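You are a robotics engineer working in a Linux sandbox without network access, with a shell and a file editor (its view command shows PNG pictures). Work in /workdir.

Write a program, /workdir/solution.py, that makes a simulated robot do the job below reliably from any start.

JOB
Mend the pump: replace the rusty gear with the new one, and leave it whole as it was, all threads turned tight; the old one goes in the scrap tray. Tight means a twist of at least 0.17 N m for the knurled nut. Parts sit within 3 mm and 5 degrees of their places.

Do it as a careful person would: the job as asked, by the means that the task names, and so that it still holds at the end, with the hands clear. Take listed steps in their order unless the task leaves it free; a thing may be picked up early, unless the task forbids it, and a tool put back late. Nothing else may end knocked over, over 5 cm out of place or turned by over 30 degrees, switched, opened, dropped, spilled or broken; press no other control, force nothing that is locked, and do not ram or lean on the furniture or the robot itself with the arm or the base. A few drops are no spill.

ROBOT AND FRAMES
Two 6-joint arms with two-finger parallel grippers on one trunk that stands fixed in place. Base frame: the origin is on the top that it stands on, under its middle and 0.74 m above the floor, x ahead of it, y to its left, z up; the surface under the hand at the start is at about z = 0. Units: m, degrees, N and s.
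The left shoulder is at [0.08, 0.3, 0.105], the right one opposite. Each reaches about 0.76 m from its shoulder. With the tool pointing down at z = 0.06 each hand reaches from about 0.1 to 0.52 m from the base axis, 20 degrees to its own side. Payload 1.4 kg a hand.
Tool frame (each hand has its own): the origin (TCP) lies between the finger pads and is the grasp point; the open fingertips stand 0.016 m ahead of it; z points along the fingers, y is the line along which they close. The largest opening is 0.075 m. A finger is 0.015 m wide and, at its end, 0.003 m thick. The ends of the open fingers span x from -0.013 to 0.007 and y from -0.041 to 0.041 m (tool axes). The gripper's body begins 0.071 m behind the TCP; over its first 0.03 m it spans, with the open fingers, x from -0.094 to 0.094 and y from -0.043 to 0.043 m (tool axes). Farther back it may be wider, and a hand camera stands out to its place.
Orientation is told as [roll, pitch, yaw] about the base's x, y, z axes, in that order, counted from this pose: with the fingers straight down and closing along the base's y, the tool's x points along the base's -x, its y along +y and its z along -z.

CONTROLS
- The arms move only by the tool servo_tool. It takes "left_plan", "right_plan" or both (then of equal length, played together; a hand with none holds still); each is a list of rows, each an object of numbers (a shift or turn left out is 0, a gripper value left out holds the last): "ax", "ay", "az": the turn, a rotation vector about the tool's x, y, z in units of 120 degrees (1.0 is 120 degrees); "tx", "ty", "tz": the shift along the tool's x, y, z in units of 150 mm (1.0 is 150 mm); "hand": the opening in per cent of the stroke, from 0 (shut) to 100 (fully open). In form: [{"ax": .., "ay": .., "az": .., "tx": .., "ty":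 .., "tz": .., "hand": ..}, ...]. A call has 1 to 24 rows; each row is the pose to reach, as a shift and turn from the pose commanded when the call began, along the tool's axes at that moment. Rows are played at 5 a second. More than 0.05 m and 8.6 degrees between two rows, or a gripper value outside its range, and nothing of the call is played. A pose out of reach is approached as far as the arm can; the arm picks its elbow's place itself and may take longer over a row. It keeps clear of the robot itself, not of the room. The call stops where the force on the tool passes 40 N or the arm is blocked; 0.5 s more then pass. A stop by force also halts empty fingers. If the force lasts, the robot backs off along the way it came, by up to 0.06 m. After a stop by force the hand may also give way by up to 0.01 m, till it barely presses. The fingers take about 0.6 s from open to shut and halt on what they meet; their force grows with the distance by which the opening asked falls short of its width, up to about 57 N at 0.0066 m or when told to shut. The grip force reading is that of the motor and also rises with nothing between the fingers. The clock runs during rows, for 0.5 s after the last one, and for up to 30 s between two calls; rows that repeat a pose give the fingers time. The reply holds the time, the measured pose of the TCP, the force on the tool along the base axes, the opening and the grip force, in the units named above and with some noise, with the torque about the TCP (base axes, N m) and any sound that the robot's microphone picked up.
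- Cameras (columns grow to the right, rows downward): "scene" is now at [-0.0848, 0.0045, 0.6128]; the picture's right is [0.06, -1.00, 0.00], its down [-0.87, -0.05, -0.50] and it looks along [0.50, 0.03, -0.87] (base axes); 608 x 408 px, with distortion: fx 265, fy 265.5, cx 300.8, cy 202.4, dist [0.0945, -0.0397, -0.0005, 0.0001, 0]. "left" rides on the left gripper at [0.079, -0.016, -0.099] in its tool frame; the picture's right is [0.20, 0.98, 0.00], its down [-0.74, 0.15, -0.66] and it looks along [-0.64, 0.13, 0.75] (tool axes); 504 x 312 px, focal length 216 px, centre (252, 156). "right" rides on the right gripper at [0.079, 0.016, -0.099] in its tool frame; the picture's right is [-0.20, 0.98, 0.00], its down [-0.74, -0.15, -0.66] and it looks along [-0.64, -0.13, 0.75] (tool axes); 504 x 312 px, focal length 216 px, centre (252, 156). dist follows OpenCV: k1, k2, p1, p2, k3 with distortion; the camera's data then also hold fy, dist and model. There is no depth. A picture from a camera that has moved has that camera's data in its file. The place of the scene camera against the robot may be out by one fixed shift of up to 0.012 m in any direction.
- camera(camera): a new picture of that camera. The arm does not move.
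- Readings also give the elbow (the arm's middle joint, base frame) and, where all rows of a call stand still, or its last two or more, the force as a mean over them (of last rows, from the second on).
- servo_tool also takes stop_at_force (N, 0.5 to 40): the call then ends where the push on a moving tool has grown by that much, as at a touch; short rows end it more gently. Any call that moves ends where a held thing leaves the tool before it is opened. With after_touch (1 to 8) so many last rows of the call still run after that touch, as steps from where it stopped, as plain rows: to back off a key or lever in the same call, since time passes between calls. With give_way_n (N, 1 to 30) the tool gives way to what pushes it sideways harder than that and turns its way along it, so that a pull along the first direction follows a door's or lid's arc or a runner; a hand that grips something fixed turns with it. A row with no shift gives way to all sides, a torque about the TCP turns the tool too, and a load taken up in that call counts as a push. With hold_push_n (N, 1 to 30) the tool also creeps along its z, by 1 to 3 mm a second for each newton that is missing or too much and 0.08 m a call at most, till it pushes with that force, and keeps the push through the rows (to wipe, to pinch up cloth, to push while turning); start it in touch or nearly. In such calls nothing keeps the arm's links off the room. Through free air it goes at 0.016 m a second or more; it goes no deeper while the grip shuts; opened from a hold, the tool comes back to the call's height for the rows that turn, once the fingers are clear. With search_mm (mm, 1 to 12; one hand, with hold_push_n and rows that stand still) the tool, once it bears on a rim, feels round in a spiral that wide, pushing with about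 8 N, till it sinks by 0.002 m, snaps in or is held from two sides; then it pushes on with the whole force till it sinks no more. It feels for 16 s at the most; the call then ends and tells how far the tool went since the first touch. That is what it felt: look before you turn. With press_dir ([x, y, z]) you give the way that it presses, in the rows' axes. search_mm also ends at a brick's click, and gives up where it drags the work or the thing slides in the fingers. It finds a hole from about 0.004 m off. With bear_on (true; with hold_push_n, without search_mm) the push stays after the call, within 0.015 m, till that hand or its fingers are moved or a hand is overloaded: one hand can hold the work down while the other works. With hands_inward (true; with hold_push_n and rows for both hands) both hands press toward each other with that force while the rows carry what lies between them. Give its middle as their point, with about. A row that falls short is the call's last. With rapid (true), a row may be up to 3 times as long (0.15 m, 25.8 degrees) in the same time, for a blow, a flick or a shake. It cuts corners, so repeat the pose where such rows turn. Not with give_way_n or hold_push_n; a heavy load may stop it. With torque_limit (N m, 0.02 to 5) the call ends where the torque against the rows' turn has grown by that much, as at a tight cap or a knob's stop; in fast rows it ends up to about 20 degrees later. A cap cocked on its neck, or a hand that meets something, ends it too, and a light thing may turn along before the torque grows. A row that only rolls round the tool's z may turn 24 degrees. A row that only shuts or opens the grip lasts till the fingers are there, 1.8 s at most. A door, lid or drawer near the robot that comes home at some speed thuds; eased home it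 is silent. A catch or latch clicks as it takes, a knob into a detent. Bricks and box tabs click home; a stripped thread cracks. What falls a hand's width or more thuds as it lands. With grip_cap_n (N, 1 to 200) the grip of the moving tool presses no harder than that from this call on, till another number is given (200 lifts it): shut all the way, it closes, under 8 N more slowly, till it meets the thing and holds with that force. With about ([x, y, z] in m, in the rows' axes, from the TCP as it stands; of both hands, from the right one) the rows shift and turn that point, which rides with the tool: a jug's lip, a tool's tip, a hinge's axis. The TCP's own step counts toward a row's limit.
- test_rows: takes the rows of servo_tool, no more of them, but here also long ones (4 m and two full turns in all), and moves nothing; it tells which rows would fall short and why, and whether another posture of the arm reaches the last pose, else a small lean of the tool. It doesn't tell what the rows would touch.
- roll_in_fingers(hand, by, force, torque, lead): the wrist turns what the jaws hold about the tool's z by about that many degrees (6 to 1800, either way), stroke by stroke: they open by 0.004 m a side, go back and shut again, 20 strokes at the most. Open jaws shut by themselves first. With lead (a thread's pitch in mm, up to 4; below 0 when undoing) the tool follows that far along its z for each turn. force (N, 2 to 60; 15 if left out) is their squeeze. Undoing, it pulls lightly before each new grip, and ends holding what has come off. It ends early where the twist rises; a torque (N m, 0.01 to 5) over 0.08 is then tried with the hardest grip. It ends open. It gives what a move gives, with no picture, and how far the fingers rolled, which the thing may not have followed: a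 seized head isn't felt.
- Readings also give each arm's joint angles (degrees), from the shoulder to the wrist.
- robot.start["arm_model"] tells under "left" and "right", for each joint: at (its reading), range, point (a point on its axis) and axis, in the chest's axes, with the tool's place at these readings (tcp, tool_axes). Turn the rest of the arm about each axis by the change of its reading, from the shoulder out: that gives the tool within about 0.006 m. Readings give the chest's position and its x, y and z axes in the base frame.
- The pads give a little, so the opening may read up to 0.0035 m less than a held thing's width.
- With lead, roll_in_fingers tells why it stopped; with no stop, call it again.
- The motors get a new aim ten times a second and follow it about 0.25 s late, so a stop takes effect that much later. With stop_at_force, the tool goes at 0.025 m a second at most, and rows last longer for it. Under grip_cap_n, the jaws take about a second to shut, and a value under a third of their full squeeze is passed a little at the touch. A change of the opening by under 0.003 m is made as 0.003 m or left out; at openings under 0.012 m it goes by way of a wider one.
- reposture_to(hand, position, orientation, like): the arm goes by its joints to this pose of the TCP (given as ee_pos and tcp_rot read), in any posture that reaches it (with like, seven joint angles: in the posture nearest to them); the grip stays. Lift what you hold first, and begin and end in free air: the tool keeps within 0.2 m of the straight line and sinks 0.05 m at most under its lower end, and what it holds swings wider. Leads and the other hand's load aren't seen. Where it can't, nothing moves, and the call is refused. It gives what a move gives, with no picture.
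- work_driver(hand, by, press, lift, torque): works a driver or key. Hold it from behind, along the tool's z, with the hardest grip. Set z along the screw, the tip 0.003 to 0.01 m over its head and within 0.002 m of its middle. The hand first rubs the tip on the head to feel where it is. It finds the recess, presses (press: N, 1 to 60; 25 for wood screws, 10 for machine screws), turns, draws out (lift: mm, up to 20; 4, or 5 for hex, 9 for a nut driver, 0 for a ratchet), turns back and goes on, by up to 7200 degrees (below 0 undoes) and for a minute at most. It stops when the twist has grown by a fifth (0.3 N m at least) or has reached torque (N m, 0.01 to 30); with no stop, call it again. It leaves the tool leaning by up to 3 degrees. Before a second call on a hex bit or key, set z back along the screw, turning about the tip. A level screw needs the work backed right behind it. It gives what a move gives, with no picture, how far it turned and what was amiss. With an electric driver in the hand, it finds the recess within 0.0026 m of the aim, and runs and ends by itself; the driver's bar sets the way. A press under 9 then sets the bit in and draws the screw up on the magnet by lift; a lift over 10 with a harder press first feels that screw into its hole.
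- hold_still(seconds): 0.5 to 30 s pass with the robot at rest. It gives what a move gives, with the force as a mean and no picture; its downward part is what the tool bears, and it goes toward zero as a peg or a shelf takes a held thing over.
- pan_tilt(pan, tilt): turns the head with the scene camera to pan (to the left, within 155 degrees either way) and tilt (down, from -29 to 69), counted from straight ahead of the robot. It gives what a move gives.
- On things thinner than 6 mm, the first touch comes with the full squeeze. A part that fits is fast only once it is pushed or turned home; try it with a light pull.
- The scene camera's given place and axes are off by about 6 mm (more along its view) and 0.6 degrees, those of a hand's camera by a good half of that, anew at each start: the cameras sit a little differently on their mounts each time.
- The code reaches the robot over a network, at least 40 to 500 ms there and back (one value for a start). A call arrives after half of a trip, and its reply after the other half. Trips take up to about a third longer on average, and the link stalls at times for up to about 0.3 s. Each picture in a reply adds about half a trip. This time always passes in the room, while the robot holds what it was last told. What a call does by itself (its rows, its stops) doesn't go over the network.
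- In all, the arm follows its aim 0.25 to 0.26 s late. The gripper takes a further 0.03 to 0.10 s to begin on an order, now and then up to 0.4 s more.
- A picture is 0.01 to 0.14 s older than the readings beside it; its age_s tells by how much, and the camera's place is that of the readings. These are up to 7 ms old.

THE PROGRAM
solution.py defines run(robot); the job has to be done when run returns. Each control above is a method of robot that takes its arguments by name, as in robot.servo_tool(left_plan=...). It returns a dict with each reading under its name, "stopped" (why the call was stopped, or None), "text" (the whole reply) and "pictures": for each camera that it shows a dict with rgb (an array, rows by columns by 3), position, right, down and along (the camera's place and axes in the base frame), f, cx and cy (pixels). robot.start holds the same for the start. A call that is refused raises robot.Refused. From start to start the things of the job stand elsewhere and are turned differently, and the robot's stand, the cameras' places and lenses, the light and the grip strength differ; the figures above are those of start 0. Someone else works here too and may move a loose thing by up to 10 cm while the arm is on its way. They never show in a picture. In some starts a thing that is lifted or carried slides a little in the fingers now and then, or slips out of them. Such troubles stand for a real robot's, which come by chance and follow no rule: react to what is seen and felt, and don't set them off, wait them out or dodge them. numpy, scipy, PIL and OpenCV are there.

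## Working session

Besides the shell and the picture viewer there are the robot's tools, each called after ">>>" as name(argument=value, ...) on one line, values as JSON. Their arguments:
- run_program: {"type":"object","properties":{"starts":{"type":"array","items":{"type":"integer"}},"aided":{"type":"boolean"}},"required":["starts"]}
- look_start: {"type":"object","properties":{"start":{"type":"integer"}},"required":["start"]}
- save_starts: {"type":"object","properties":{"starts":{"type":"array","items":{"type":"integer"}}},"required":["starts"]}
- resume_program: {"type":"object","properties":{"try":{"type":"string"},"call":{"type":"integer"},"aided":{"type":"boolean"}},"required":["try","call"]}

Start 0 reads:
clock: 0.0
left_ee_pos: [0.3968, 0.2943, 0.1132]
left_tcp_rot: [-0.6, 1.0, 0.0]
left_force: [1.0, -0.1, 0.0]
left_moment: [0.0, -0.03, 0.01]
left_opening: 0.0749
left_finger_force: 0.2
left_joint angles: [0.6, 25.3, 0.0, 76.4, 79.3, 89.4, 0.6]
left_elbow: [0.193, 0.2991, 0.3439]
right_ee_pos: [0.3985, -0.2944, 0.1192]
right_tcp_rot: [0.5, 1.5, -0.1]
right_force: [-0.6, 0.2, -0.2]
right_moment: [0.0, -0.01, -0.02]
right_opening: 0.0749
right_finger_force: 0.1
right_joint angles: [0.6, 26.3, 0.0, 73.7, 81.5, 89.5, 0.7]
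right_elbow: [0.1972, -0.2989, 0.342]
chest position: [-0.0001, -0.0001, 0.1051]
chest axes: [[1.0, 0.0, 0.0], [0.0, 1.0, 0.0], [0.0, 0.0, 1.0]]
head pan, tilt: [3.4, 60.2]
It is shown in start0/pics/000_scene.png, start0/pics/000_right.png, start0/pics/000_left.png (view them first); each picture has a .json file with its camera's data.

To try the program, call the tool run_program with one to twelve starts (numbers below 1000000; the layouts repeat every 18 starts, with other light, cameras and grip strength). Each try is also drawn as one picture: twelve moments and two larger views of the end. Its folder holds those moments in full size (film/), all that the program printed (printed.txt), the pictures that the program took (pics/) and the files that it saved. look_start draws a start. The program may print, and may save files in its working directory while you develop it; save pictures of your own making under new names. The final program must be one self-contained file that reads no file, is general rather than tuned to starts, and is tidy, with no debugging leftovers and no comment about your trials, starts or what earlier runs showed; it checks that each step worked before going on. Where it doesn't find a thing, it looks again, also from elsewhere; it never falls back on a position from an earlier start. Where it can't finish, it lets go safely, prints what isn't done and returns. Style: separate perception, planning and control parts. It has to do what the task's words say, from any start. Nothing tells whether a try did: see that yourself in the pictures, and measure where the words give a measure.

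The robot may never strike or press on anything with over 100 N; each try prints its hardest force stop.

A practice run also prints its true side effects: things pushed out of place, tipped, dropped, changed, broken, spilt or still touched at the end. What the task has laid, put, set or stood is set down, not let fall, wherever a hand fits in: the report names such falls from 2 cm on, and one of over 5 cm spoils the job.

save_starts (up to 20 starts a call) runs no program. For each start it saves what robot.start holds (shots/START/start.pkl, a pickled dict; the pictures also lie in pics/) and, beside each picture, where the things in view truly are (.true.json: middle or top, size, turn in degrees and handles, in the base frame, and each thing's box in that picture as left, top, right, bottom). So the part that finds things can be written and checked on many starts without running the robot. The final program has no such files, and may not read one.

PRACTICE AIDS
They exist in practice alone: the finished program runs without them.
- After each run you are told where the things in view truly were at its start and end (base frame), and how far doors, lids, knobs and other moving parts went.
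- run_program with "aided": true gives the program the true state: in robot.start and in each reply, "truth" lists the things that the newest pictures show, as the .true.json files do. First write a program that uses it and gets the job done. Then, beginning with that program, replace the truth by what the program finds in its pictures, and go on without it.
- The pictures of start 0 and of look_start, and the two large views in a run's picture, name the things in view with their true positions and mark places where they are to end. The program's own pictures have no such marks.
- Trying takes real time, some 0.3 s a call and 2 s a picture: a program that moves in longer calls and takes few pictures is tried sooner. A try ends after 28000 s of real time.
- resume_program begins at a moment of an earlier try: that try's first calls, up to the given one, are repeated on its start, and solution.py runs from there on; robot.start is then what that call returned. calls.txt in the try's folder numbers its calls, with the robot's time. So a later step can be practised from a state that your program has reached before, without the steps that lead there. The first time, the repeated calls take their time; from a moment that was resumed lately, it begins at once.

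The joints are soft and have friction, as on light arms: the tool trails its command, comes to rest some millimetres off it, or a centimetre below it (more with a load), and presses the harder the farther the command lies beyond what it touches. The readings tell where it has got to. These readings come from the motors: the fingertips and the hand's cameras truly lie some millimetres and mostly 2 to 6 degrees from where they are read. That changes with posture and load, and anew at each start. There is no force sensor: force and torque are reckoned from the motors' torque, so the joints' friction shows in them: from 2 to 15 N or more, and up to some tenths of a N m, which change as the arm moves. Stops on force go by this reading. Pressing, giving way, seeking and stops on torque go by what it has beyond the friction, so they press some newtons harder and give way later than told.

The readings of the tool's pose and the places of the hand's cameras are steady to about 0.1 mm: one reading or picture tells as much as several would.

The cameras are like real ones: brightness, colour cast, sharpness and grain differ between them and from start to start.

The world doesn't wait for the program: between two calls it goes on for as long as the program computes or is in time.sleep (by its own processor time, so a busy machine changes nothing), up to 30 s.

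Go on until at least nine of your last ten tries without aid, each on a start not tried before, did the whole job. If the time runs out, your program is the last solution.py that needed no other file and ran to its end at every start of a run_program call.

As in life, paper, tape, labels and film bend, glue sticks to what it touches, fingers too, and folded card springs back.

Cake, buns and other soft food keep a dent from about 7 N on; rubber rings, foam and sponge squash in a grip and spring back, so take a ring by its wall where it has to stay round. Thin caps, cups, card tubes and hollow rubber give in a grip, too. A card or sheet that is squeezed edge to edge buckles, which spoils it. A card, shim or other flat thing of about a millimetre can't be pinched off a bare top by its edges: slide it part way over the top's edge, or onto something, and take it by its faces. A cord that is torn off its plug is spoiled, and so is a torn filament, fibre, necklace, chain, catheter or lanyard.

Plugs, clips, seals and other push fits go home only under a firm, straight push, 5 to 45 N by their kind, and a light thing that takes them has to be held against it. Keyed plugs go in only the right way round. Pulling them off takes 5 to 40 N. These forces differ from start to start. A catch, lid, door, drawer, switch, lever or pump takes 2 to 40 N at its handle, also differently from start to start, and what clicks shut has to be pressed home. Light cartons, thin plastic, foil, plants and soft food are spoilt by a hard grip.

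```bash
cd /workdir; ls -laR . | head -50; cat start0/pics/*.json; nproc; free -g; python3 --version
```

```text
.:
total 16
drwxr-xr-x  4 agent agent 4096 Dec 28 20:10 .
drwxr-xr-x 22 root  root  4096 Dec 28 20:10 ..
drwxr-xr-x  2 agent agent 4096 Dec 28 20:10 pics
drwxr-xr-x  3 agent agent 4096 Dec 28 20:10 start0

./pics:
total 8
drwxr-xr-x 2 agent agent 4096 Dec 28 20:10 .
drwxr-xr-x 4 agent agent 4096 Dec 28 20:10 ..

./start0:
total 12
drwxr-xr-x 3 agent agent 4096 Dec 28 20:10 .
drwxr-xr-x 4 agent agent 4096 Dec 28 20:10 ..
drwxr-xr-x 2 agent agent 4096 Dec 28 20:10 pics

./start0/pics:
total 764
drwxr-xr-x 2 agent agent   4096 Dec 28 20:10 .
drwxr-xr-x 3 agent agent   4096 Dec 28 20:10 ..
-rw-r--r-- 1 agent agent    198 Jan  1  1970 000_left.json
-rw-r--r-- 1 agent agent 195377 Jan  1  1970 000_left.png
-rw-r--r-- 1 agent agent    197 Jan  1  1970 000_right.json
-rw-r--r-- 1 agent agent 167065 Jan  1  1970 000_right.png
-rw-r--r-- 1 agent agent    277 Jan  1  1970 000_scene.json
-rw-r--r-- 1 agent agent 396699 Jan  1  1970 000_scene.png
{"position": [0.3203, 0.2781, 0.2137], "right": [-0.2033, 0.9791, -0.0061], "down": [0.7503, 0.1599, 0.6414], "along": [0.629, 0.1258, -0.7672], "f": 216.2, "cx": 252.0, "cy": 156.0, "age_s": 0.034}{"position": [0.3233, -0.2793, 0.221], "right": [0.2042, 0.9789, 0.0038], "down": [0.7554, -0.16, 0.6353], "along": [0.6225, -0.1269, -0.7722], "f": 216.2, "cx": 252.0, "cy": 156.0, "age_s": 0.039}{"position": [-0.0848, 0.0045, 0.6128], "right": [0.0593, -0.9982, 0.0], "down": [-0.8664, -0.0515, -0.4966], "along": [0.4958, 0.0295, -0.868], "f": 265.0, "cx": 300.8, "cy": 202.4, "fy": 265.5, "dist": [0.0945, -0.0397, -0.0005, 0.0001, 0], "model": "radial", "age_s": 0.025}2
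               total        used        free      shared  buff/cache   available
Mem:               3           0           3           0           0           3
Swap:              0           0           0
Python 3.13.15
```

View /workdir/start0/pics/000_scene.png

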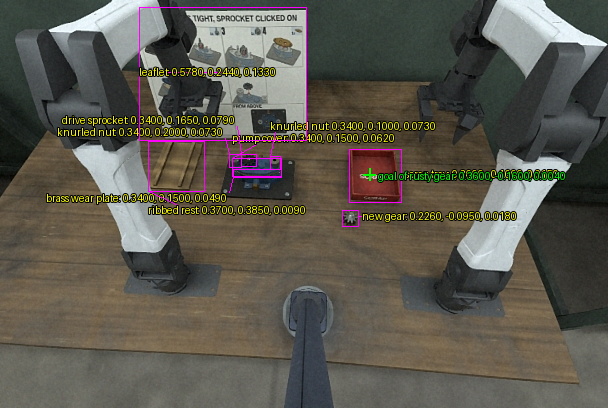

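View /workdir/start0/pics/000_right.png

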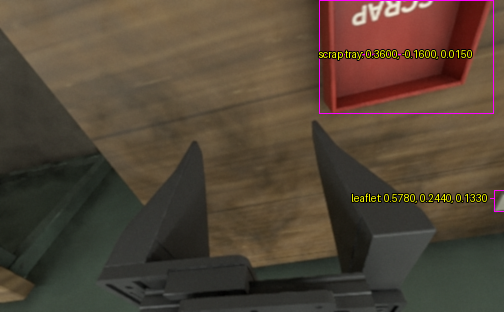

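View /workdir/start0/pics/000_left.png

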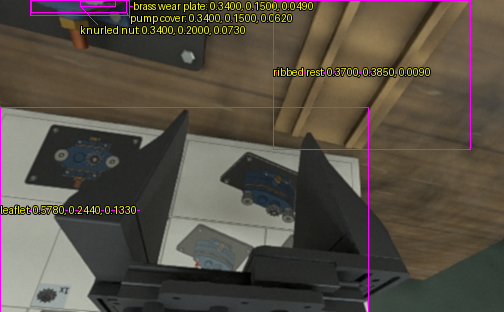

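>>> save_starts(starts=[0,1,2,3,4,5,6,7,8,9,10,11,12,13,14,15,16,17])

```text
shots/0: start.pkl, pics/000_scene.true.json, pics/000_right.true.json, pics/000_left.true.json
shots/1: start.pkl, pics/000_scene.true.json, pics/000_right.true.json, pics/000_left.true.json
shots/2: start.pkl, pics/000_scene.true.json, pics/000_right.true.json, pics/000_left.true.json
shots/3: start.pkl, pics/000_scene.true.json, pics/000_right.true.json, pics/000_left.true.json
shots/4: start.pkl, pics/000_scene.true.json, pics/000_right.true.json, pics/000_left.true.json
shots/5: start.pkl, pics/000_scene.true.json, pics/000_right.true.json, pics/000_left.true.json
shots/6: start.pkl, pics/000_scene.true.json, pics/000_right.true.json, pics/000_left.true.json
shots/7: start.pkl, pics/000_scene.true.json, pics/000_right.true.json, pics/000_left.true.json
shots/8: start.pkl, pics/000_scene.true.json, pics/000_right.true.json, pics/000_left.true.json
shots/9: start.pkl, pics/000_scene.true.json, pics/000_right.true.json, pics/000_left.true.json
shots/10: start.pkl, pics/000_scene.true.json, pics/000_right.true.json, pics/000_left.true.json
shots/11: start.pkl, pics/000_scene.true.json, pics/000_right.true.json, pics/000_left.true.json
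shots/12: start.pkl, pics/000_scene.true.json, pics/000_right.true.json, pics/000_left.true.json
shots/13: start.pkl, pics/000_scene.true.json, pics/000_right.true.json, pics/000_left.true.json
shots/14: start.pkl, pics/000_scene.true.json, pics/000_right.true.json, pics/000_left.true.json
shots/15: start.pkl, pics/000_scene.true.json, pics/000_right.true.json, pics/000_left.true.json
shots/16: start.pkl, pics/000_scene.true.json, pics/000_right.true.json, pics/000_left.true.json
shots/17: start.pkl, pics/000_scene.true.json, pics/000_right.true.json, pics/000_left.true.json
```

```bash
cd /workdir; ls -R shots/0; cat shots/0/pics/000_scene.true.json; echo; python3 -c "
import pickle
d=pickle.load(open('shots/0/start.pkl','rb'))
for k,v in d.items():
    if k=='pictures':
        for c,p in v.items(): print(c,{a:(b if a!='rgb' else b.shape) for a,b in p.items()})
    else: print(k,':',v)
"; pip list 2>/dev/null
```

```text
shots/0:
pics
start.pkl

shots/0/pics:
000_left.json
000_left.png
000_left.true.json
000_right.json
000_right.png
000_right.true.json
000_scene.json
000_scene.png
000_scene.true.json
{"time_s": 0.0, "things": [{"name": "new gear", "centre": [0.226, -0.095, 0.018], "size": [0.036, 0.034, 0.035], "yaw": 155.0, "tilt": 0, "foot_top_z": [0.0, 0.035], "box": [342, 210, 358, 226]}, {"name": "brass wear plate", "centre": [0.34, 0.15, 0.049], "size": [0.126, 0.056, 0.005], "yaw": -90.0, "tilt": 0, "foot_top_z": [0.046, 0.051], "box": [233, 169, 281, 177]}, {"name": "pump cover", "centre": [0.34, 0.15, 0.062], "size": [0.126, 0.05, 0.022], "yaw": -90.0, "tilt": 0, "foot_top_z": [0.051, 0.073], "box": [232, 158, 281, 176]}, {"name": "knurled nut", "centre": [0.34, 0.2, 0.073], "size": [0.024, 0.024, 0.024], "yaw": -90.0, "tilt": 0, "foot_top_z": [0.061, 0.085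], "box": [229, 154, 241, 167]}, {"name": "knurled nut", "centre": [0.34, 0.1, 0.073], "size": [0.024, 0.024, 0.024], "yaw": -90.0, "tilt": 0, "foot_top_z": [0.061, 0.085], "box": [270, 156, 280, 169]}, {"name": "drive sprocket", "centre": [0.34, 0.165, 0.079], "size": [0.034, 0.034, 0.011], "yaw": -90.0, "tilt": 0, "foot_top_z": [0.074, 0.085], "box": [241, 154, 256, 166]}, {"name": "scrap tray", "top": [0.36, -0.16, 0.004], "size": [0.108, 0.138], "yaw": -90.0}, {"name": "ribbed rest", "centre": [0.37, 0.385, 0.009], "size": [0.11, 0.16, 0.017], "yaw": -90.0, "tilt": 0, "foot_top_z": [0.0, 0.017], "box": [148, 141, 204, 191]}, {"name": "scrap tray", "centre": [0.36, -0.16, 0.015], "size": [0.12, 0.15, 0.03], "yaw": -90.0, "tilt": 0, "foot_top_z": [0.0, 0.03], "box": [349, 149, 401, 202]}, {"name": "leaflet", "centre": [0.578, 0.244, 0.133], "size": [0.42, 0.193, 0.265], "yaw": -85.0, "tilt": 0, "foot_top_z": [0.0, 0.265], "box": [139, 7, 306, 140]}]}
stopped : None
text : clock: 0.0
left_ee_pos: [0.3968, 0.2943, 0.1132]
left_tcp_rot: [-0.6, 1.0, 0.0]
left_force: [1.0, -0.1, 0.0]
left_moment: [0.0, -0.03, 0.01]
left_opening: 0.0749
left_finger_force: 0.2
left_joint angles: [0.6, 25.3, 0.0, 76.4, 79.3, 89.4, 0.6]
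left_elbow: [0.193, 0.2991, 0.3439]
right_ee_pos: [0.3985, -0.2944, 0.1192]
right_tcp_rot: [0.5, 1.5, -0.1]
right_force: [-0.6, 0.2, -0.2]
right_moment: [0.0, -0.01, -0.02]
right_opening: 0.0749
right_finger_force: 0.1
right_joint angles: [0.6, 26.3, 0.0, 73.7, 81.5, 89.5, 0.7]
right_elbow: [0.1972, -0.2989, 0.342]
chest position: [-0.0001, -0.0001, 0.1051]
chest axes: [[1.0, 0.0, 0.0], [0.0, 1.0, 0.0], [0.0, 0.0, 1.0]]
head pan, tilt: [3.4, 60.2]
clock : 0.0
left_ee_pos : [0.3968, 0.2943, 0.1132]
left_tcp_rot : [-0.6, 1.0, 0.0]
left_force : [1.0, -0.1, 0.0]
left_moment : [0.0, -0.03, 0.01]
left_opening : 0.0749
left_finger_force : 0.2
left_joint angles : [0.6, 25.3, 0.0, 76.4, 79.3, 89.4, 0.6]
left_elbow : [0.193, 0.2991, 0.3439]
right_ee_pos : [0.3985, -0.2944, 0.1192]
right_tcp_rot : [0.5, 1.5, -0.1]
right_force : [-0.6, 0.2, -0.2]
right_moment : [0.0, -0.01, -0.02]
right_opening : 0.0749
right_finger_force : 0.1
right_joint angles : [0.6, 26.3, 0.0, 73.7, 81.5, 89.5, 0.7]
right_elbow : [0.1972, -0.2989, 0.342]
chest position : [-0.0001, -0.0001, 0.1051]
chest axes : [[1.0, 0.0, 0.0], [0.0, 1.0, 0.0], [0.0, 0.0, 1.0]]
head pan, tilt : [3.4, 60.2]
scene {'position': array([-0.0848,  0.0045,  0.6128]), 'right': array([ 0.0593, -0.9982,  0.    ]), 'down': array([-0.8664, -0.0515, -0.4966]), 'along': array([ 0.4958,  0.0295, -0.868 ]), 'f': 265.0, 'cx': 300.8, 'cy': 202.4, 'fy': 265.5, 'dist': array([ 0.0945, -0.0397, -0.0005,  0.0001,  0.    ]), 'model': 'radial', 'age_s': 0.025, 'rgb': (408, 608, 3)}
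right {'position': array([ 0.3233, -0.2793,  0.221 ]), 'right': array([0.2042, 0.9789, 0.0038]), 'down': array([ 0.7554, -0.16  ,  0.6353]), 'along': array([ 0.6225, -0.1269, -0.7722]), 'f': 216.2, 'cx': 252.0, 'cy': 156.0, 'age_s': 0.039, 'rgb': (312, 504, 3)}
left {'position': array([0.3203, 0.2781, 0.2137]), 'right': array([-0.2033,  0.9791, -0.0061]), 'down': array([0.7503, 0.1599, 0.6414]), 'along': array([ 0.629 ,  0.1258, -0.7672]), 'f': 216.2, 'cx': 252.0, 'cy': 156.0, 'age_s': 0.034, 'rgb': (312, 504, 3)}
arm_model : {'left': {'at': [0.6, 25.33, 0.01, 76.37, 79.29, 89.38, 0.64], 'range': [[-148.0, 173.0], [-88.0, 118.0], [0.0, 0.0], [2.0, 175.0], [-88.0, 88.0], [2.0, 178.0], [-118.0, 118.0]], 'point': [[0.06, 0.3, -0.0409], [0.08, 0.2998, 0.0], [0.08, 0.2998, 0.0], [0.193, 0.2986, 0.2386], [0.445, 0.296, 0.2477], [0.4832, 0.2956, 0.173], [0.4431, 0.2956, 0.1384]], 'axis': [[0.0, 0.0, -1.0], [0.0104, 0.9999, 0.0], [0.0, 0.0, 0.0], [0.0104, 0.9999, 0.0], [0.0104, 0.9999, 0.0], [0.9998, -0.0104, -0.0174], [0.0175, 0.0106, 0.9998]], 'slides': [False, False, False, False, False, False, False], 'tcp': [0.3968, 0.2942, 0.0082], 'tool_axes': [[-0.9998, -0.0007, 0.0175], [-0.0009, 0.9999, -0.0106], [-0.0175, -0.0106, -0.9998]]}, 'right': {'at': [0.61, 26.31, 0.0, 73.69, 81.46, 89.48, 0.67], 'range': [[-148.0, 173.0], [-88.0, 118.0], [0.0, 0.0], [2.0, 175.0], [-88.0, 88.0], [2.0, 178.0], [-118.0, 118.0]], 'point': [[0.06, -0.3, -0.0409], [0.08, -0.2998, 0.0], [0.08, -0.2998, 0.0], [0.197, -0.2985, 0.2367], [0.4487, -0.2959, 0.2532], [0.4863, -0.2955, 0.1782], [0.4459, -0.2956, 0.144]], 'axis': [[0.0, 0.0, 1.0], [-0.0106, 0.9999, 0.0], [0.0, 0.0, 0.0], [-0.0106, 0.9999, 0.0], [-0.0106, 0.9999, 0.0], [-0.9996, -0.0106, 0.0254], [-0.0255, 0.0087, -0.9996]], 'slides': [False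, False, False, False, False, False, False], 'tcp': [0.3986, -0.2944, 0.0141], 'tool_axes': [[-0.9997, 0.0011, 0.0255], [0.0013, 1.0, 0.0087], [-0.0255, 0.0087, -0.9996]]}}
```

```bash
cd /workdir; python3 -c "
import json
for s in range(18):
    d=json.load(open(f'shots/{s}/pics/000_scene.true.json'))
    print('---',s)
    for t in d['things']:
        print('  ',t['name'],t.get('centre',t.get('top')),t['size'],t['yaw'],t.get('foot_top_z'))
"
python3 -c "
from PIL import Image
W,H=608,408
for k in range(3):
    im=Image.new('RGB',(W*3,H*2))
    for i in range(6):
        im.paste(Image.open(f'/workdir/shots/{k*6+i}/pics/000_scene.png'),((i%3)*W,(i//3)*H))
    im.save(f'/tmp/m{k}.png')
"; python3 -c "import cv2,scipy,numpy;print(cv2.__version__,scipy.__version__,numpy.__version__)"; python3 -c "import matplotlib" ; python3 -c "import mujoco"; python3 -c "import torch"; which gcc g++
```

```text
--- 0
   new gear [0.226, -0.095, 0.018] [0.036, 0.034, 0.035] 155.0 [0.0, 0.035]
   brass wear plate [0.34, 0.15, 0.049] [0.126, 0.056, 0.005] -90.0 [0.046, 0.051]
   pump cover [0.34, 0.15, 0.062] [0.126, 0.05, 0.022] -90.0 [0.051, 0.073]
   knurled nut [0.34, 0.2, 0.073] [0.024, 0.024, 0.024] -90.0 [0.061, 0.085]
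   knurled nut [0.34, 0.1, 0.073] [0.024, 0.024, 0.024] -90.0 [0.061, 0.085]
   drive sprocket [0.34, 0.165, 0.079] [0.034, 0.034, 0.011] -90.0 [0.074, 0.085]
   scrap tray [0.36, -0.16, 0.004] [0.108, 0.138] -90.0 None
   ribbed rest [0.37, 0.385, 0.009] [0.11, 0.16, 0.017] -90.0 [0.0, 0.017]
   scrap tray [0.36, -0.16, 0.015] [0.12, 0.15, 0.03] -90.0 [0.0, 0.03]
   leaflet [0.578, 0.244, 0.133] [0.42, 0.193, 0.265] -85.0 [0.0, 0.265]
--- 1
   new gear [0.427, 0.154, 0.018] [0.036, 0.034, 0.035] 35.0 [0.0, 0.035]
   brass wear plate [0.34, 0.15, 0.049] [0.126, 0.056, 0.005] -90.0 [0.046, 0.051]
   pump cover [0.34, 0.15, 0.062] [0.126, 0.05, 0.022] -90.0 [0.051, 0.073]
   knurled nut [0.34, 0.2, 0.073] [0.024, 0.024, 0.024] -90.0 [0.061, 0.085]
   knurled nut [0.34, 0.1, 0.073] [0.024, 0.024, 0.024] -90.0 [0.061, 0.085]
   drive sprocket [0.34, 0.165, 0.079] [0.034, 0.034, 0.011] -90.0 [0.074, 0.085]
   scrap tray [0.244, -0.094, 0.004] [0.108, 0.138] -7.0 None
   ribbed rest [0.37, 0.385, 0.009] [0.11, 0.16, 0.017] -90.0 [0.0, 0.017]
   leaflet [0.628, 0.184, 0.133] [0.42, 0.193, 0.265] -96.0 [0.0, 0.265]
   scrap tray [0.244, -0.094, 0.015] [0.12, 0.15, 0.03] -7.0 [0.0, 0.03]
--- 2
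   new gear [0.362, 0.007, 0.018] [0.036, 0.034, 0.035] 58.0 [0.0, 0.035]
   brass wear plate [0.34, 0.15, 0.049] [0.126, 0.056, 0.005] -90.0 [0.046, 0.051]
   pump cover [0.34, 0.15, 0.062] [0.126, 0.05, 0.022] -90.0 [0.051, 0.073]
   knurled nut [0.34, 0.2, 0.073] [0.024, 0.024, 0.024] -90.0 [0.061, 0.085]
   knurled nut [0.34, 0.1, 0.073] [0.024, 0.024, 0.024] -90.0 [0.061, 0.085]
   drive sprocket [0.34, 0.165, 0.079] [0.034, 0.034, 0.011] -90.0 [0.074, 0.085]
   scrap tray [0.36, -0.16, 0.004] [0.108, 0.138] -90.0 None
   ribbed rest [0.37, 0.385, 0.009] [0.11, 0.16, 0.017] -90.0 [0.0, 0.017]
   scrap tray [0.36, -0.16, 0.015] [0.12, 0.15, 0.03] -90.0 [0.0, 0.03]
   leaflet [0.632, 0.069, 0.133] [0.42, 0.193, 0.265] -91.0 [0.0, 0.265]
--- 3
   new gear [0.25, 0.02, 0.018] [0.036, 0.034, 0.035] -172.0 [0.0, 0.035]
   brass wear plate [0.34, 0.15, 0.049] [0.126, 0.056, 0.005] -90.0 [0.046, 0.051]
   pump cover [0.34, 0.15, 0.062] [0.126, 0.05, 0.022] -90.0 [0.051, 0.073]
   knurled nut [0.34, 0.2, 0.073] [0.024, 0.024, 0.024] -90.0 [0.061, 0.085]
   knurled nut [0.34, 0.1, 0.073] [0.024, 0.024, 0.024] -90.0 [0.061, 0.085]
   drive sprocket [0.34, 0.165, 0.079] [0.034, 0.034, 0.011] -90.0 [0.074, 0.085]
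   scrap tray [0.36, -0.16, 0.004] [0.108, 0.138] -90.0 None
   ribbed rest [0.37, 0.385, 0.009] [0.11, 0.16, 0.017] -90.0 [0.0, 0.017]
   scrap tray [0.36, -0.16, 0.015] [0.12, 0.15, 0.03] -90.0 [0.0, 0.03]
   leaflet [0.62, 0.153, 0.133] [0.42, 0.193, 0.265] -86.0 [0.0, 0.265]
--- 4
   new gear [0.414, 0.114, 0.018] [0.036, 0.034, 0.035] 41.0 [0.0, 0.035]
   brass wear plate [0.29, 0.15, 0.049] [0.126, 0.056, 0.005] -90.0 [0.046, 0.051]
   pump cover [0.29, 0.15, 0.062] [0.126, 0.05, 0.022] -90.0 [0.051, 0.073]
   knurled nut [0.29, 0.2, 0.073] [0.024, 0.024, 0.024] -90.0 [0.061, 0.085]
   knurled nut [0.29, 0.1, 0.073] [0.024, 0.024, 0.024] -90.0 [0.061, 0.085]
   drive sprocket [0.29, 0.165, 0.079] [0.034, 0.034, 0.011] -90.0 [0.074, 0.085]
   scrap tray [0.178, -0.09, 0.004] [0.108, 0.138] -86.0 None
   ribbed rest [0.32, 0.385, 0.009] [0.11, 0.16, 0.017] -90.0 [0.0, 0.017]
   leaflet [0.574, 0.225, 0.133] [0.42, 0.193, 0.265] -86.0 [0.0, 0.265]
   scrap tray [0.178, -0.09, 0.015] [0.12, 0.15, 0.03] -86.0 [0.0, 0.03]
--- 5
   new gear [0.239, 0.238, 0.018] [0.036, 0.034, 0.035] -14.0 [0.0, 0.035]
   brass wear plate [0.34, 0.15, 0.049] [0.126, 0.056, 0.005] -90.0 [0.046, 0.051]
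   pump cover [0.34, 0.15, 0.062] [0.126, 0.05, 0.022] -90.0 [0.051, 0.073]
   knurled nut [0.34, 0.2, 0.073] [0.024, 0.024, 0.024] -90.0 [0.061, 0.085]
   knurled nut [0.34, 0.1, 0.073] [0.024, 0.024, 0.024] -90.0 [0.061, 0.085]
   drive sprocket [0.34, 0.165, 0.079] [0.034, 0.034, 0.011] -90.0 [0.074, 0.085]
   scrap tray [0.36, -0.16, 0.004] [0.108, 0.138] -90.0 None
   ribbed rest [0.37, 0.385, 0.009] [0.11, 0.16, 0.017] -90.0 [0.0, 0.017]
   scrap tray [0.36, -0.16, 0.015] [0.12, 0.15, 0.03] -90.0 [0.0, 0.03]
   leaflet [0.616, 0.18, 0.133] [0.42, 0.193, 0.265] -94.0 [0.0, 0.265]
--- 6
   new gear [0.287, -0.022, 0.018] [0.036, 0.034, 0.035] -128.0 [0.0, 0.035]
   brass wear plate [0.29, 0.15, 0.049] [0.126, 0.056, 0.005] -90.0 [0.046, 0.051]
   pump cover [0.29, 0.15, 0.062] [0.126, 0.05, 0.022] -90.0 [0.051, 0.073]
   knurled nut [0.29, 0.2, 0.073] [0.024, 0.024, 0.024] -90.0 [0.061, 0.085]
   knurled nut [0.29, 0.1, 0.073] [0.024, 0.024, 0.024] -90.0 [0.061, 0.085]
   drive sprocket [0.29, 0.165, 0.079] [0.034, 0.034, 0.011] -90.0 [0.074, 0.085]
   scrap tray [0.31, -0.16, 0.004] [0.108, 0.138] -90.0 None
   ribbed rest [0.32, 0.385, 0.009] [0.11, 0.16, 0.017] -90.0 [0.0, 0.017]
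   leaflet [0.519, 0.154, 0.133] [0.42, 0.193, 0.265] -90.0 [0.0, 0.265]
   scrap tray [0.31, -0.16, 0.015] [0.12, 0.15, 0.03] -90.0 [0.0, 0.03]
--- 7
   new gear [0.38, 0.1, 0.018] [0.036, 0.034, 0.035] 161.0 [0.0, 0.035]
   brass wear plate [0.29, 0.15, 0.049] [0.126, 0.056, 0.005] -90.0 [0.046, 0.051]
   pump cover [0.29, 0.15, 0.062] [0.126, 0.05, 0.022] -90.0 [0.051, 0.073]
   knurled nut [0.29, 0.2, 0.073] [0.024, 0.024, 0.024] -90.0 [0.061, 0.085]
   knurled nut [0.29, 0.1, 0.073] [0.024, 0.024, 0.024] -90.0 [0.061, 0.085]
   drive sprocket [0.29, 0.165, 0.079] [0.034, 0.034, 0.011] -90.0 [0.074, 0.085]
   scrap tray [0.31, -0.16, 0.004] [0.108, 0.138] -90.0 None
   leaflet [0.527, 0.274, 0.133] [0.42, 0.193, 0.265] -88.0 [0.0, 0.265]
   ribbed rest [0.32, 0.385, 0.009] [0.11, 0.16, 0.017] -90.0 [0.0, 0.017]
   scrap tray [0.31, -0.16, 0.015] [0.12, 0.15, 0.03] -90.0 [0.0, 0.03]
--- 8
   new gear [0.279, 0.276, 0.018] [0.036, 0.034, 0.035] -150.0 [0.0, 0.035]
   brass wear plate [0.34, 0.15, 0.049] [0.126, 0.056, 0.005] -90.0 [0.046, 0.051]
   pump cover [0.34, 0.15, 0.062] [0.126, 0.05, 0.022] -90.0 [0.051, 0.073]
   knurled nut [0.34, 0.2, 0.073] [0.024, 0.024, 0.024] -90.0 [0.061, 0.085]
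   knurled nut [0.34, 0.1, 0.073] [0.024, 0.024, 0.024] -90.0 [0.061, 0.085]
   drive sprocket [0.34, 0.165, 0.079] [0.034, 0.034, 0.011] -90.0 [0.074, 0.085]
   scrap tray [0.36, -0.16, 0.004] [0.108, 0.138] -90.0 None
   ribbed rest [0.37, 0.385, 0.009] [0.11, 0.16, 0.017] -90.0 [0.0, 0.017]
   scrap tray [0.36, -0.16, 0.015] [0.12, 0.15, 0.03] -90.0 [0.0, 0.03]
   leaflet [0.599, 0.185, 0.133] [0.42, 0.193, 0.265] -93.0 [0.0, 0.265]
--- 9
   new gear [0.286, -0.159, 0.018] [0.036, 0.034, 0.035] 51.0 [0.0, 0.035]
   brass wear plate [0.34, 0.05, 0.049] [0.126, 0.056, 0.005] -90.0 [0.046, 0.051]
   pump cover [0.34, 0.05, 0.062] [0.126, 0.05, 0.022] -90.0 [0.051, 0.073]
   knurled nut [0.34, 0.1, 0.073] [0.024, 0.024, 0.024] -90.0 [0.061, 0.085]
   knurled nut [0.34, 0.0, 0.073] [0.024, 0.024, 0.024] -90.0 [0.061, 0.085]
   drive sprocket [0.34, 0.065, 0.079] [0.034, 0.034, 0.011] -90.0 [0.074, 0.085]
   scrap tray [0.36, -0.26, 0.004] [0.108, 0.138] -90.0 None
   ribbed rest [0.37, 0.285, 0.009] [0.11, 0.16, 0.017] -90.0 [0.0, 0.017]
   scrap tray [0.36, -0.26, 0.015] [0.12, 0.15, 0.03] -90.0 [0.0, 0.03]
   leaflet [0.623, 0.087, 0.133] [0.42, 0.193, 0.265] -91.0 [0.0, 0.265]
--- 10
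   new gear [0.294, 0.01, 0.018] [0.036, 0.034, 0.035] 116.0 [0.0, 0.035]
   brass wear plate [0.34, 0.15, 0.049] [0.126, 0.056, 0.005] -90.0 [0.046, 0.051]
   pump cover [0.34, 0.15, 0.062] [0.126, 0.05, 0.022] -90.0 [0.051, 0.073]
   knurled nut [0.34, 0.2, 0.073] [0.024, 0.024, 0.024] -90.0 [0.061, 0.085]
   knurled nut [0.34, 0.1, 0.073] [0.024, 0.024, 0.024] -90.0 [0.061, 0.085]
   drive sprocket [0.34, 0.165, 0.079] [0.034, 0.034, 0.011] -90.0 [0.074, 0.085]
   scrap tray [0.36, -0.16, 0.004] [0.108, 0.138] -90.0 None
   ribbed rest [0.37, 0.385, 0.009] [0.11, 0.16, 0.017] -90.0 [0.0, 0.017]
   scrap tray [0.36, -0.16, 0.015] [0.12, 0.15, 0.03] -90.0 [0.0, 0.03]
   leaflet [0.629, 0.093, 0.133] [0.42, 0.193, 0.265] -98.0 [0.0, 0.265]
--- 11
   new gear [0.308, -0.04, 0.018] [0.036, 0.034, 0.035] -119.0 [0.0, 0.035]
   brass wear plate [0.34, 0.15, 0.049] [0.126, 0.056, 0.005] -90.0 [0.046, 0.051]
   pump cover [0.34, 0.15, 0.062] [0.126, 0.05, 0.022] -90.0 [0.051, 0.073]
   knurled nut [0.34, 0.2, 0.073] [0.024, 0.024, 0.024] -90.0 [0.061, 0.085]
   knurled nut [0.34, 0.1, 0.073] [0.024, 0.024, 0.024] -90.0 [0.061, 0.085]
   drive sprocket [0.34, 0.165, 0.079] [0.034, 0.034, 0.011] -90.0 [0.074, 0.085]
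   scrap tray [0.36, -0.16, 0.004] [0.108, 0.138] -90.0 None
   ribbed rest [0.37, 0.385, 0.009] [0.11, 0.16, 0.017] -90.0 [0.0, 0.017]
   scrap tray [0.36, -0.16, 0.015] [0.12, 0.15, 0.03] -90.0 [0.0, 0.03]
   leaflet [0.584, 0.05, 0.133] [0.42, 0.193, 0.265] -86.0 [0.0, 0.265]
--- 12
   new gear [0.208, 0.023, 0.018] [0.036, 0.034, 0.035] -103.0 [0.0, 0.035]
   brass wear plate [0.34, 0.05, 0.049] [0.126, 0.056, 0.005] -90.0 [0.046, 0.051]
   pump cover [0.34, 0.05, 0.062] [0.126, 0.05, 0.022] -90.0 [0.051, 0.073]
   knurled nut [0.34, 0.1, 0.073] [0.024, 0.024, 0.024] -90.0 [0.061, 0.085]
   knurled nut [0.34, 0.0, 0.073] [0.024, 0.024, 0.024] -90.0 [0.061, 0.085]
   drive sprocket [0.34, 0.065, 0.079] [0.034, 0.034, 0.011] -90.0 [0.074, 0.085]
   scrap tray [0.376, -0.121, 0.004] [0.108, 0.138] -178.0 None
   ribbed rest [0.37, 0.285, 0.009] [0.11, 0.16, 0.017] -90.0 [0.0, 0.017]
   scrap tray [0.376, -0.121, 0.015] [0.12, 0.15, 0.03] -178.0 [0.0, 0.03]
   leaflet [0.583, 0.102, 0.133] [0.42, 0.193, 0.265] -88.0 [0.0, 0.265]
--- 13
   long drive gear [0.34, 0.165, 0.056] [0.036, 0.034, 0.06] -90.0 [0.026, 0.086]
   new gear [0.25, -0.045, 0.018] [0.036, 0.034, 0.035] -71.0 [0.0, 0.035]
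   brass wear plate [0.34, 0.15, 0.049] [0.126, 0.056, 0.005] -90.0 [0.046, 0.051]
   pump cover [0.34, 0.15, 0.062] [0.126, 0.05, 0.022] -90.0 [0.051, 0.073]
   knurled nut [0.34, 0.2, 0.073] [0.024, 0.024, 0.024] -90.0 [0.061, 0.085]
   knurled nut [0.34, 0.1, 0.073] [0.024, 0.024, 0.024] -90.0 [0.061, 0.085]
   drive sprocket [0.34, 0.165, 0.079] [0.034, 0.034, 0.011] -90.0 [0.074, 0.085]
   scrap tray [0.36, -0.16, 0.004] [0.108, 0.138] -90.0 None
   ribbed rest [0.37, 0.385, 0.009] [0.11, 0.16, 0.017] -90.0 [0.0, 0.017]
   scrap tray [0.36, -0.16, 0.015] [0.12, 0.15, 0.03] -90.0 [0.0, 0.03]
   leaflet [0.56, 0.023, 0.133] [0.42, 0.193, 0.265] -93.0 [0.0, 0.265]
--- 14
   new gear [0.187, 0.044, 0.018] [0.036, 0.034, 0.035] 98.0 [0.0, 0.035]
   brass wear plate [0.34, 0.15, 0.049] [0.126, 0.056, 0.005] -90.0 [0.046, 0.051]
   pump cover [0.34, 0.15, 0.062] [0.126, 0.05, 0.022] -90.0 [0.051, 0.073]
   knurled nut [0.34, 0.2, 0.073] [0.024, 0.024, 0.024] -90.0 [0.061, 0.085]
   knurled nut [0.34, 0.1, 0.073] [0.024, 0.024, 0.024] -90.0 [0.061, 0.085]
   drive sprocket [0.34, 0.165, 0.079] [0.034, 0.034, 0.011] -90.0 [0.074, 0.085]
   scrap tray [0.36, -0.16, 0.004] [0.108, 0.138] -90.0 None
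   ribbed rest [0.37, 0.385, 0.009] [0.11, 0.16, 0.017] -90.0 [0.0, 0.017]
   scrap tray [0.36, -0.16, 0.015] [0.12, 0.15, 0.03] -90.0 [0.0, 0.03]
   leaflet [0.624, 0.267, 0.133] [0.42, 0.193, 0.265] -91.0 [0.0, 0.265]
--- 15
   new gear [0.245, -0.048, 0.018] [0.036, 0.034, 0.035] -146.0 [0.0, 0.035]
   brass wear plate [0.34, 0.1, 0.049] [0.126, 0.056, 0.005] -90.0 [0.046, 0.051]
   pump cover [0.34, 0.1, 0.062] [0.126, 0.05, 0.022] -90.0 [0.051, 0.073]
   knurled nut [0.34, 0.15, 0.073] [0.024, 0.024, 0.024] -90.0 [0.061, 0.085]
   knurled nut [0.34, 0.05, 0.073] [0.024, 0.024, 0.024] -90.0 [0.061, 0.085]
   drive sprocket [0.34, 0.115, 0.079] [0.034, 0.034, 0.011] -90.0 [0.074, 0.085]
   scrap tray [0.36, -0.21, 0.004] [0.108, 0.138] -90.0 None
   ribbed rest [0.37, 0.335, 0.009] [0.11, 0.16, 0.017] -90.0 [0.0, 0.017]
   scrap tray [0.36, -0.21, 0.015] [0.12, 0.15, 0.03] -90.0 [0.0, 0.03]
   leaflet [0.625, 0.015, 0.133] [0.42, 0.193, 0.265] -97.0 [0.0, 0.265]
--- 16
   new gear [0.203, 0.134, 0.018] [0.036, 0.034, 0.035] 157.0 [0.0, 0.035]
   brass wear plate [0.34, 0.15, 0.049] [0.126, 0.056, 0.005] -90.0 [0.046, 0.051]
   pump cover [0.34, 0.15, 0.062] [0.126, 0.05, 0.022] -90.0 [0.051, 0.073]
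   knurled nut [0.34, 0.2, 0.073] [0.024, 0.024, 0.024] -90.0 [0.061, 0.085]
   knurled nut [0.34, 0.1, 0.073] [0.024, 0.024, 0.024] -90.0 [0.061, 0.085]
   drive sprocket [0.34, 0.165, 0.079] [0.034, 0.034, 0.011] -90.0 [0.074, 0.085]
   scrap tray [0.36, -0.16, 0.004] [0.108, 0.138] -90.0 None
   ribbed rest [0.37, 0.385, 0.009] [0.11, 0.16, 0.017] -90.0 [0.0, 0.017]
   scrap tray [0.36, -0.16, 0.015] [0.12, 0.15, 0.03] -90.0 [0.0, 0.03]
   leaflet [0.599, 0.116, 0.133] [0.42, 0.193, 0.265] -90.0 [0.0, 0.265]
--- 17
   new gear [0.288, -0.058, 0.018] [0.036, 0.034, 0.035] -115.0 [0.0, 0.035]
   brass wear plate [0.34, 0.1, 0.049] [0.126, 0.056, 0.005] -90.0 [0.046, 0.051]
   pump cover [0.34, 0.1, 0.062] [0.126, 0.05, 0.022] -90.0 [0.051, 0.073]
   knurled nut [0.34, 0.15, 0.073] [0.024, 0.024, 0.024] -90.0 [0.061, 0.085]
   knurled nut [0.34, 0.05, 0.073] [0.024, 0.024, 0.024] -90.0 [0.061, 0.085]
   drive sprocket [0.34, 0.115, 0.079] [0.034, 0.034, 0.011] -90.0 [0.074, 0.085]
   scrap tray [0.36, -0.21, 0.004] [0.108, 0.138] -90.0 None
   ribbed rest [0.37, 0.335, 0.009] [0.11, 0.16, 0.017] -90.0 [0.0, 0.017]
   scrap tray [0.36, -0.21, 0.015] [0.12, 0.15, 0.03] -90.0 [0.0, 0.03]
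   leaflet [0.59, -0.012, 0.133] [0.42, 0.193, 0.265] -86.0 [0.0, 0.265]
4.12.0 1.16.1 2.3.5Traceback (most recent call last):
  File "<string>", line 1, in <module>
    import matplotlib
ModuleNotFoundError: No module named 'matplotlib'
Traceback (most recent call last):
  File "<string>", line 1, in <module>
    import torch
ModuleNotFoundError: No module named 'torch'
which: no gcc in (/usr/local/sbin:/usr/local/bin:/usr/sbin:/usr/bin:/sbin:/bin)
which: no g++ in (/usr/local/sbin:/usr/local/bin:/usr/sbin:/usr/bin:/sbin:/bin)
```

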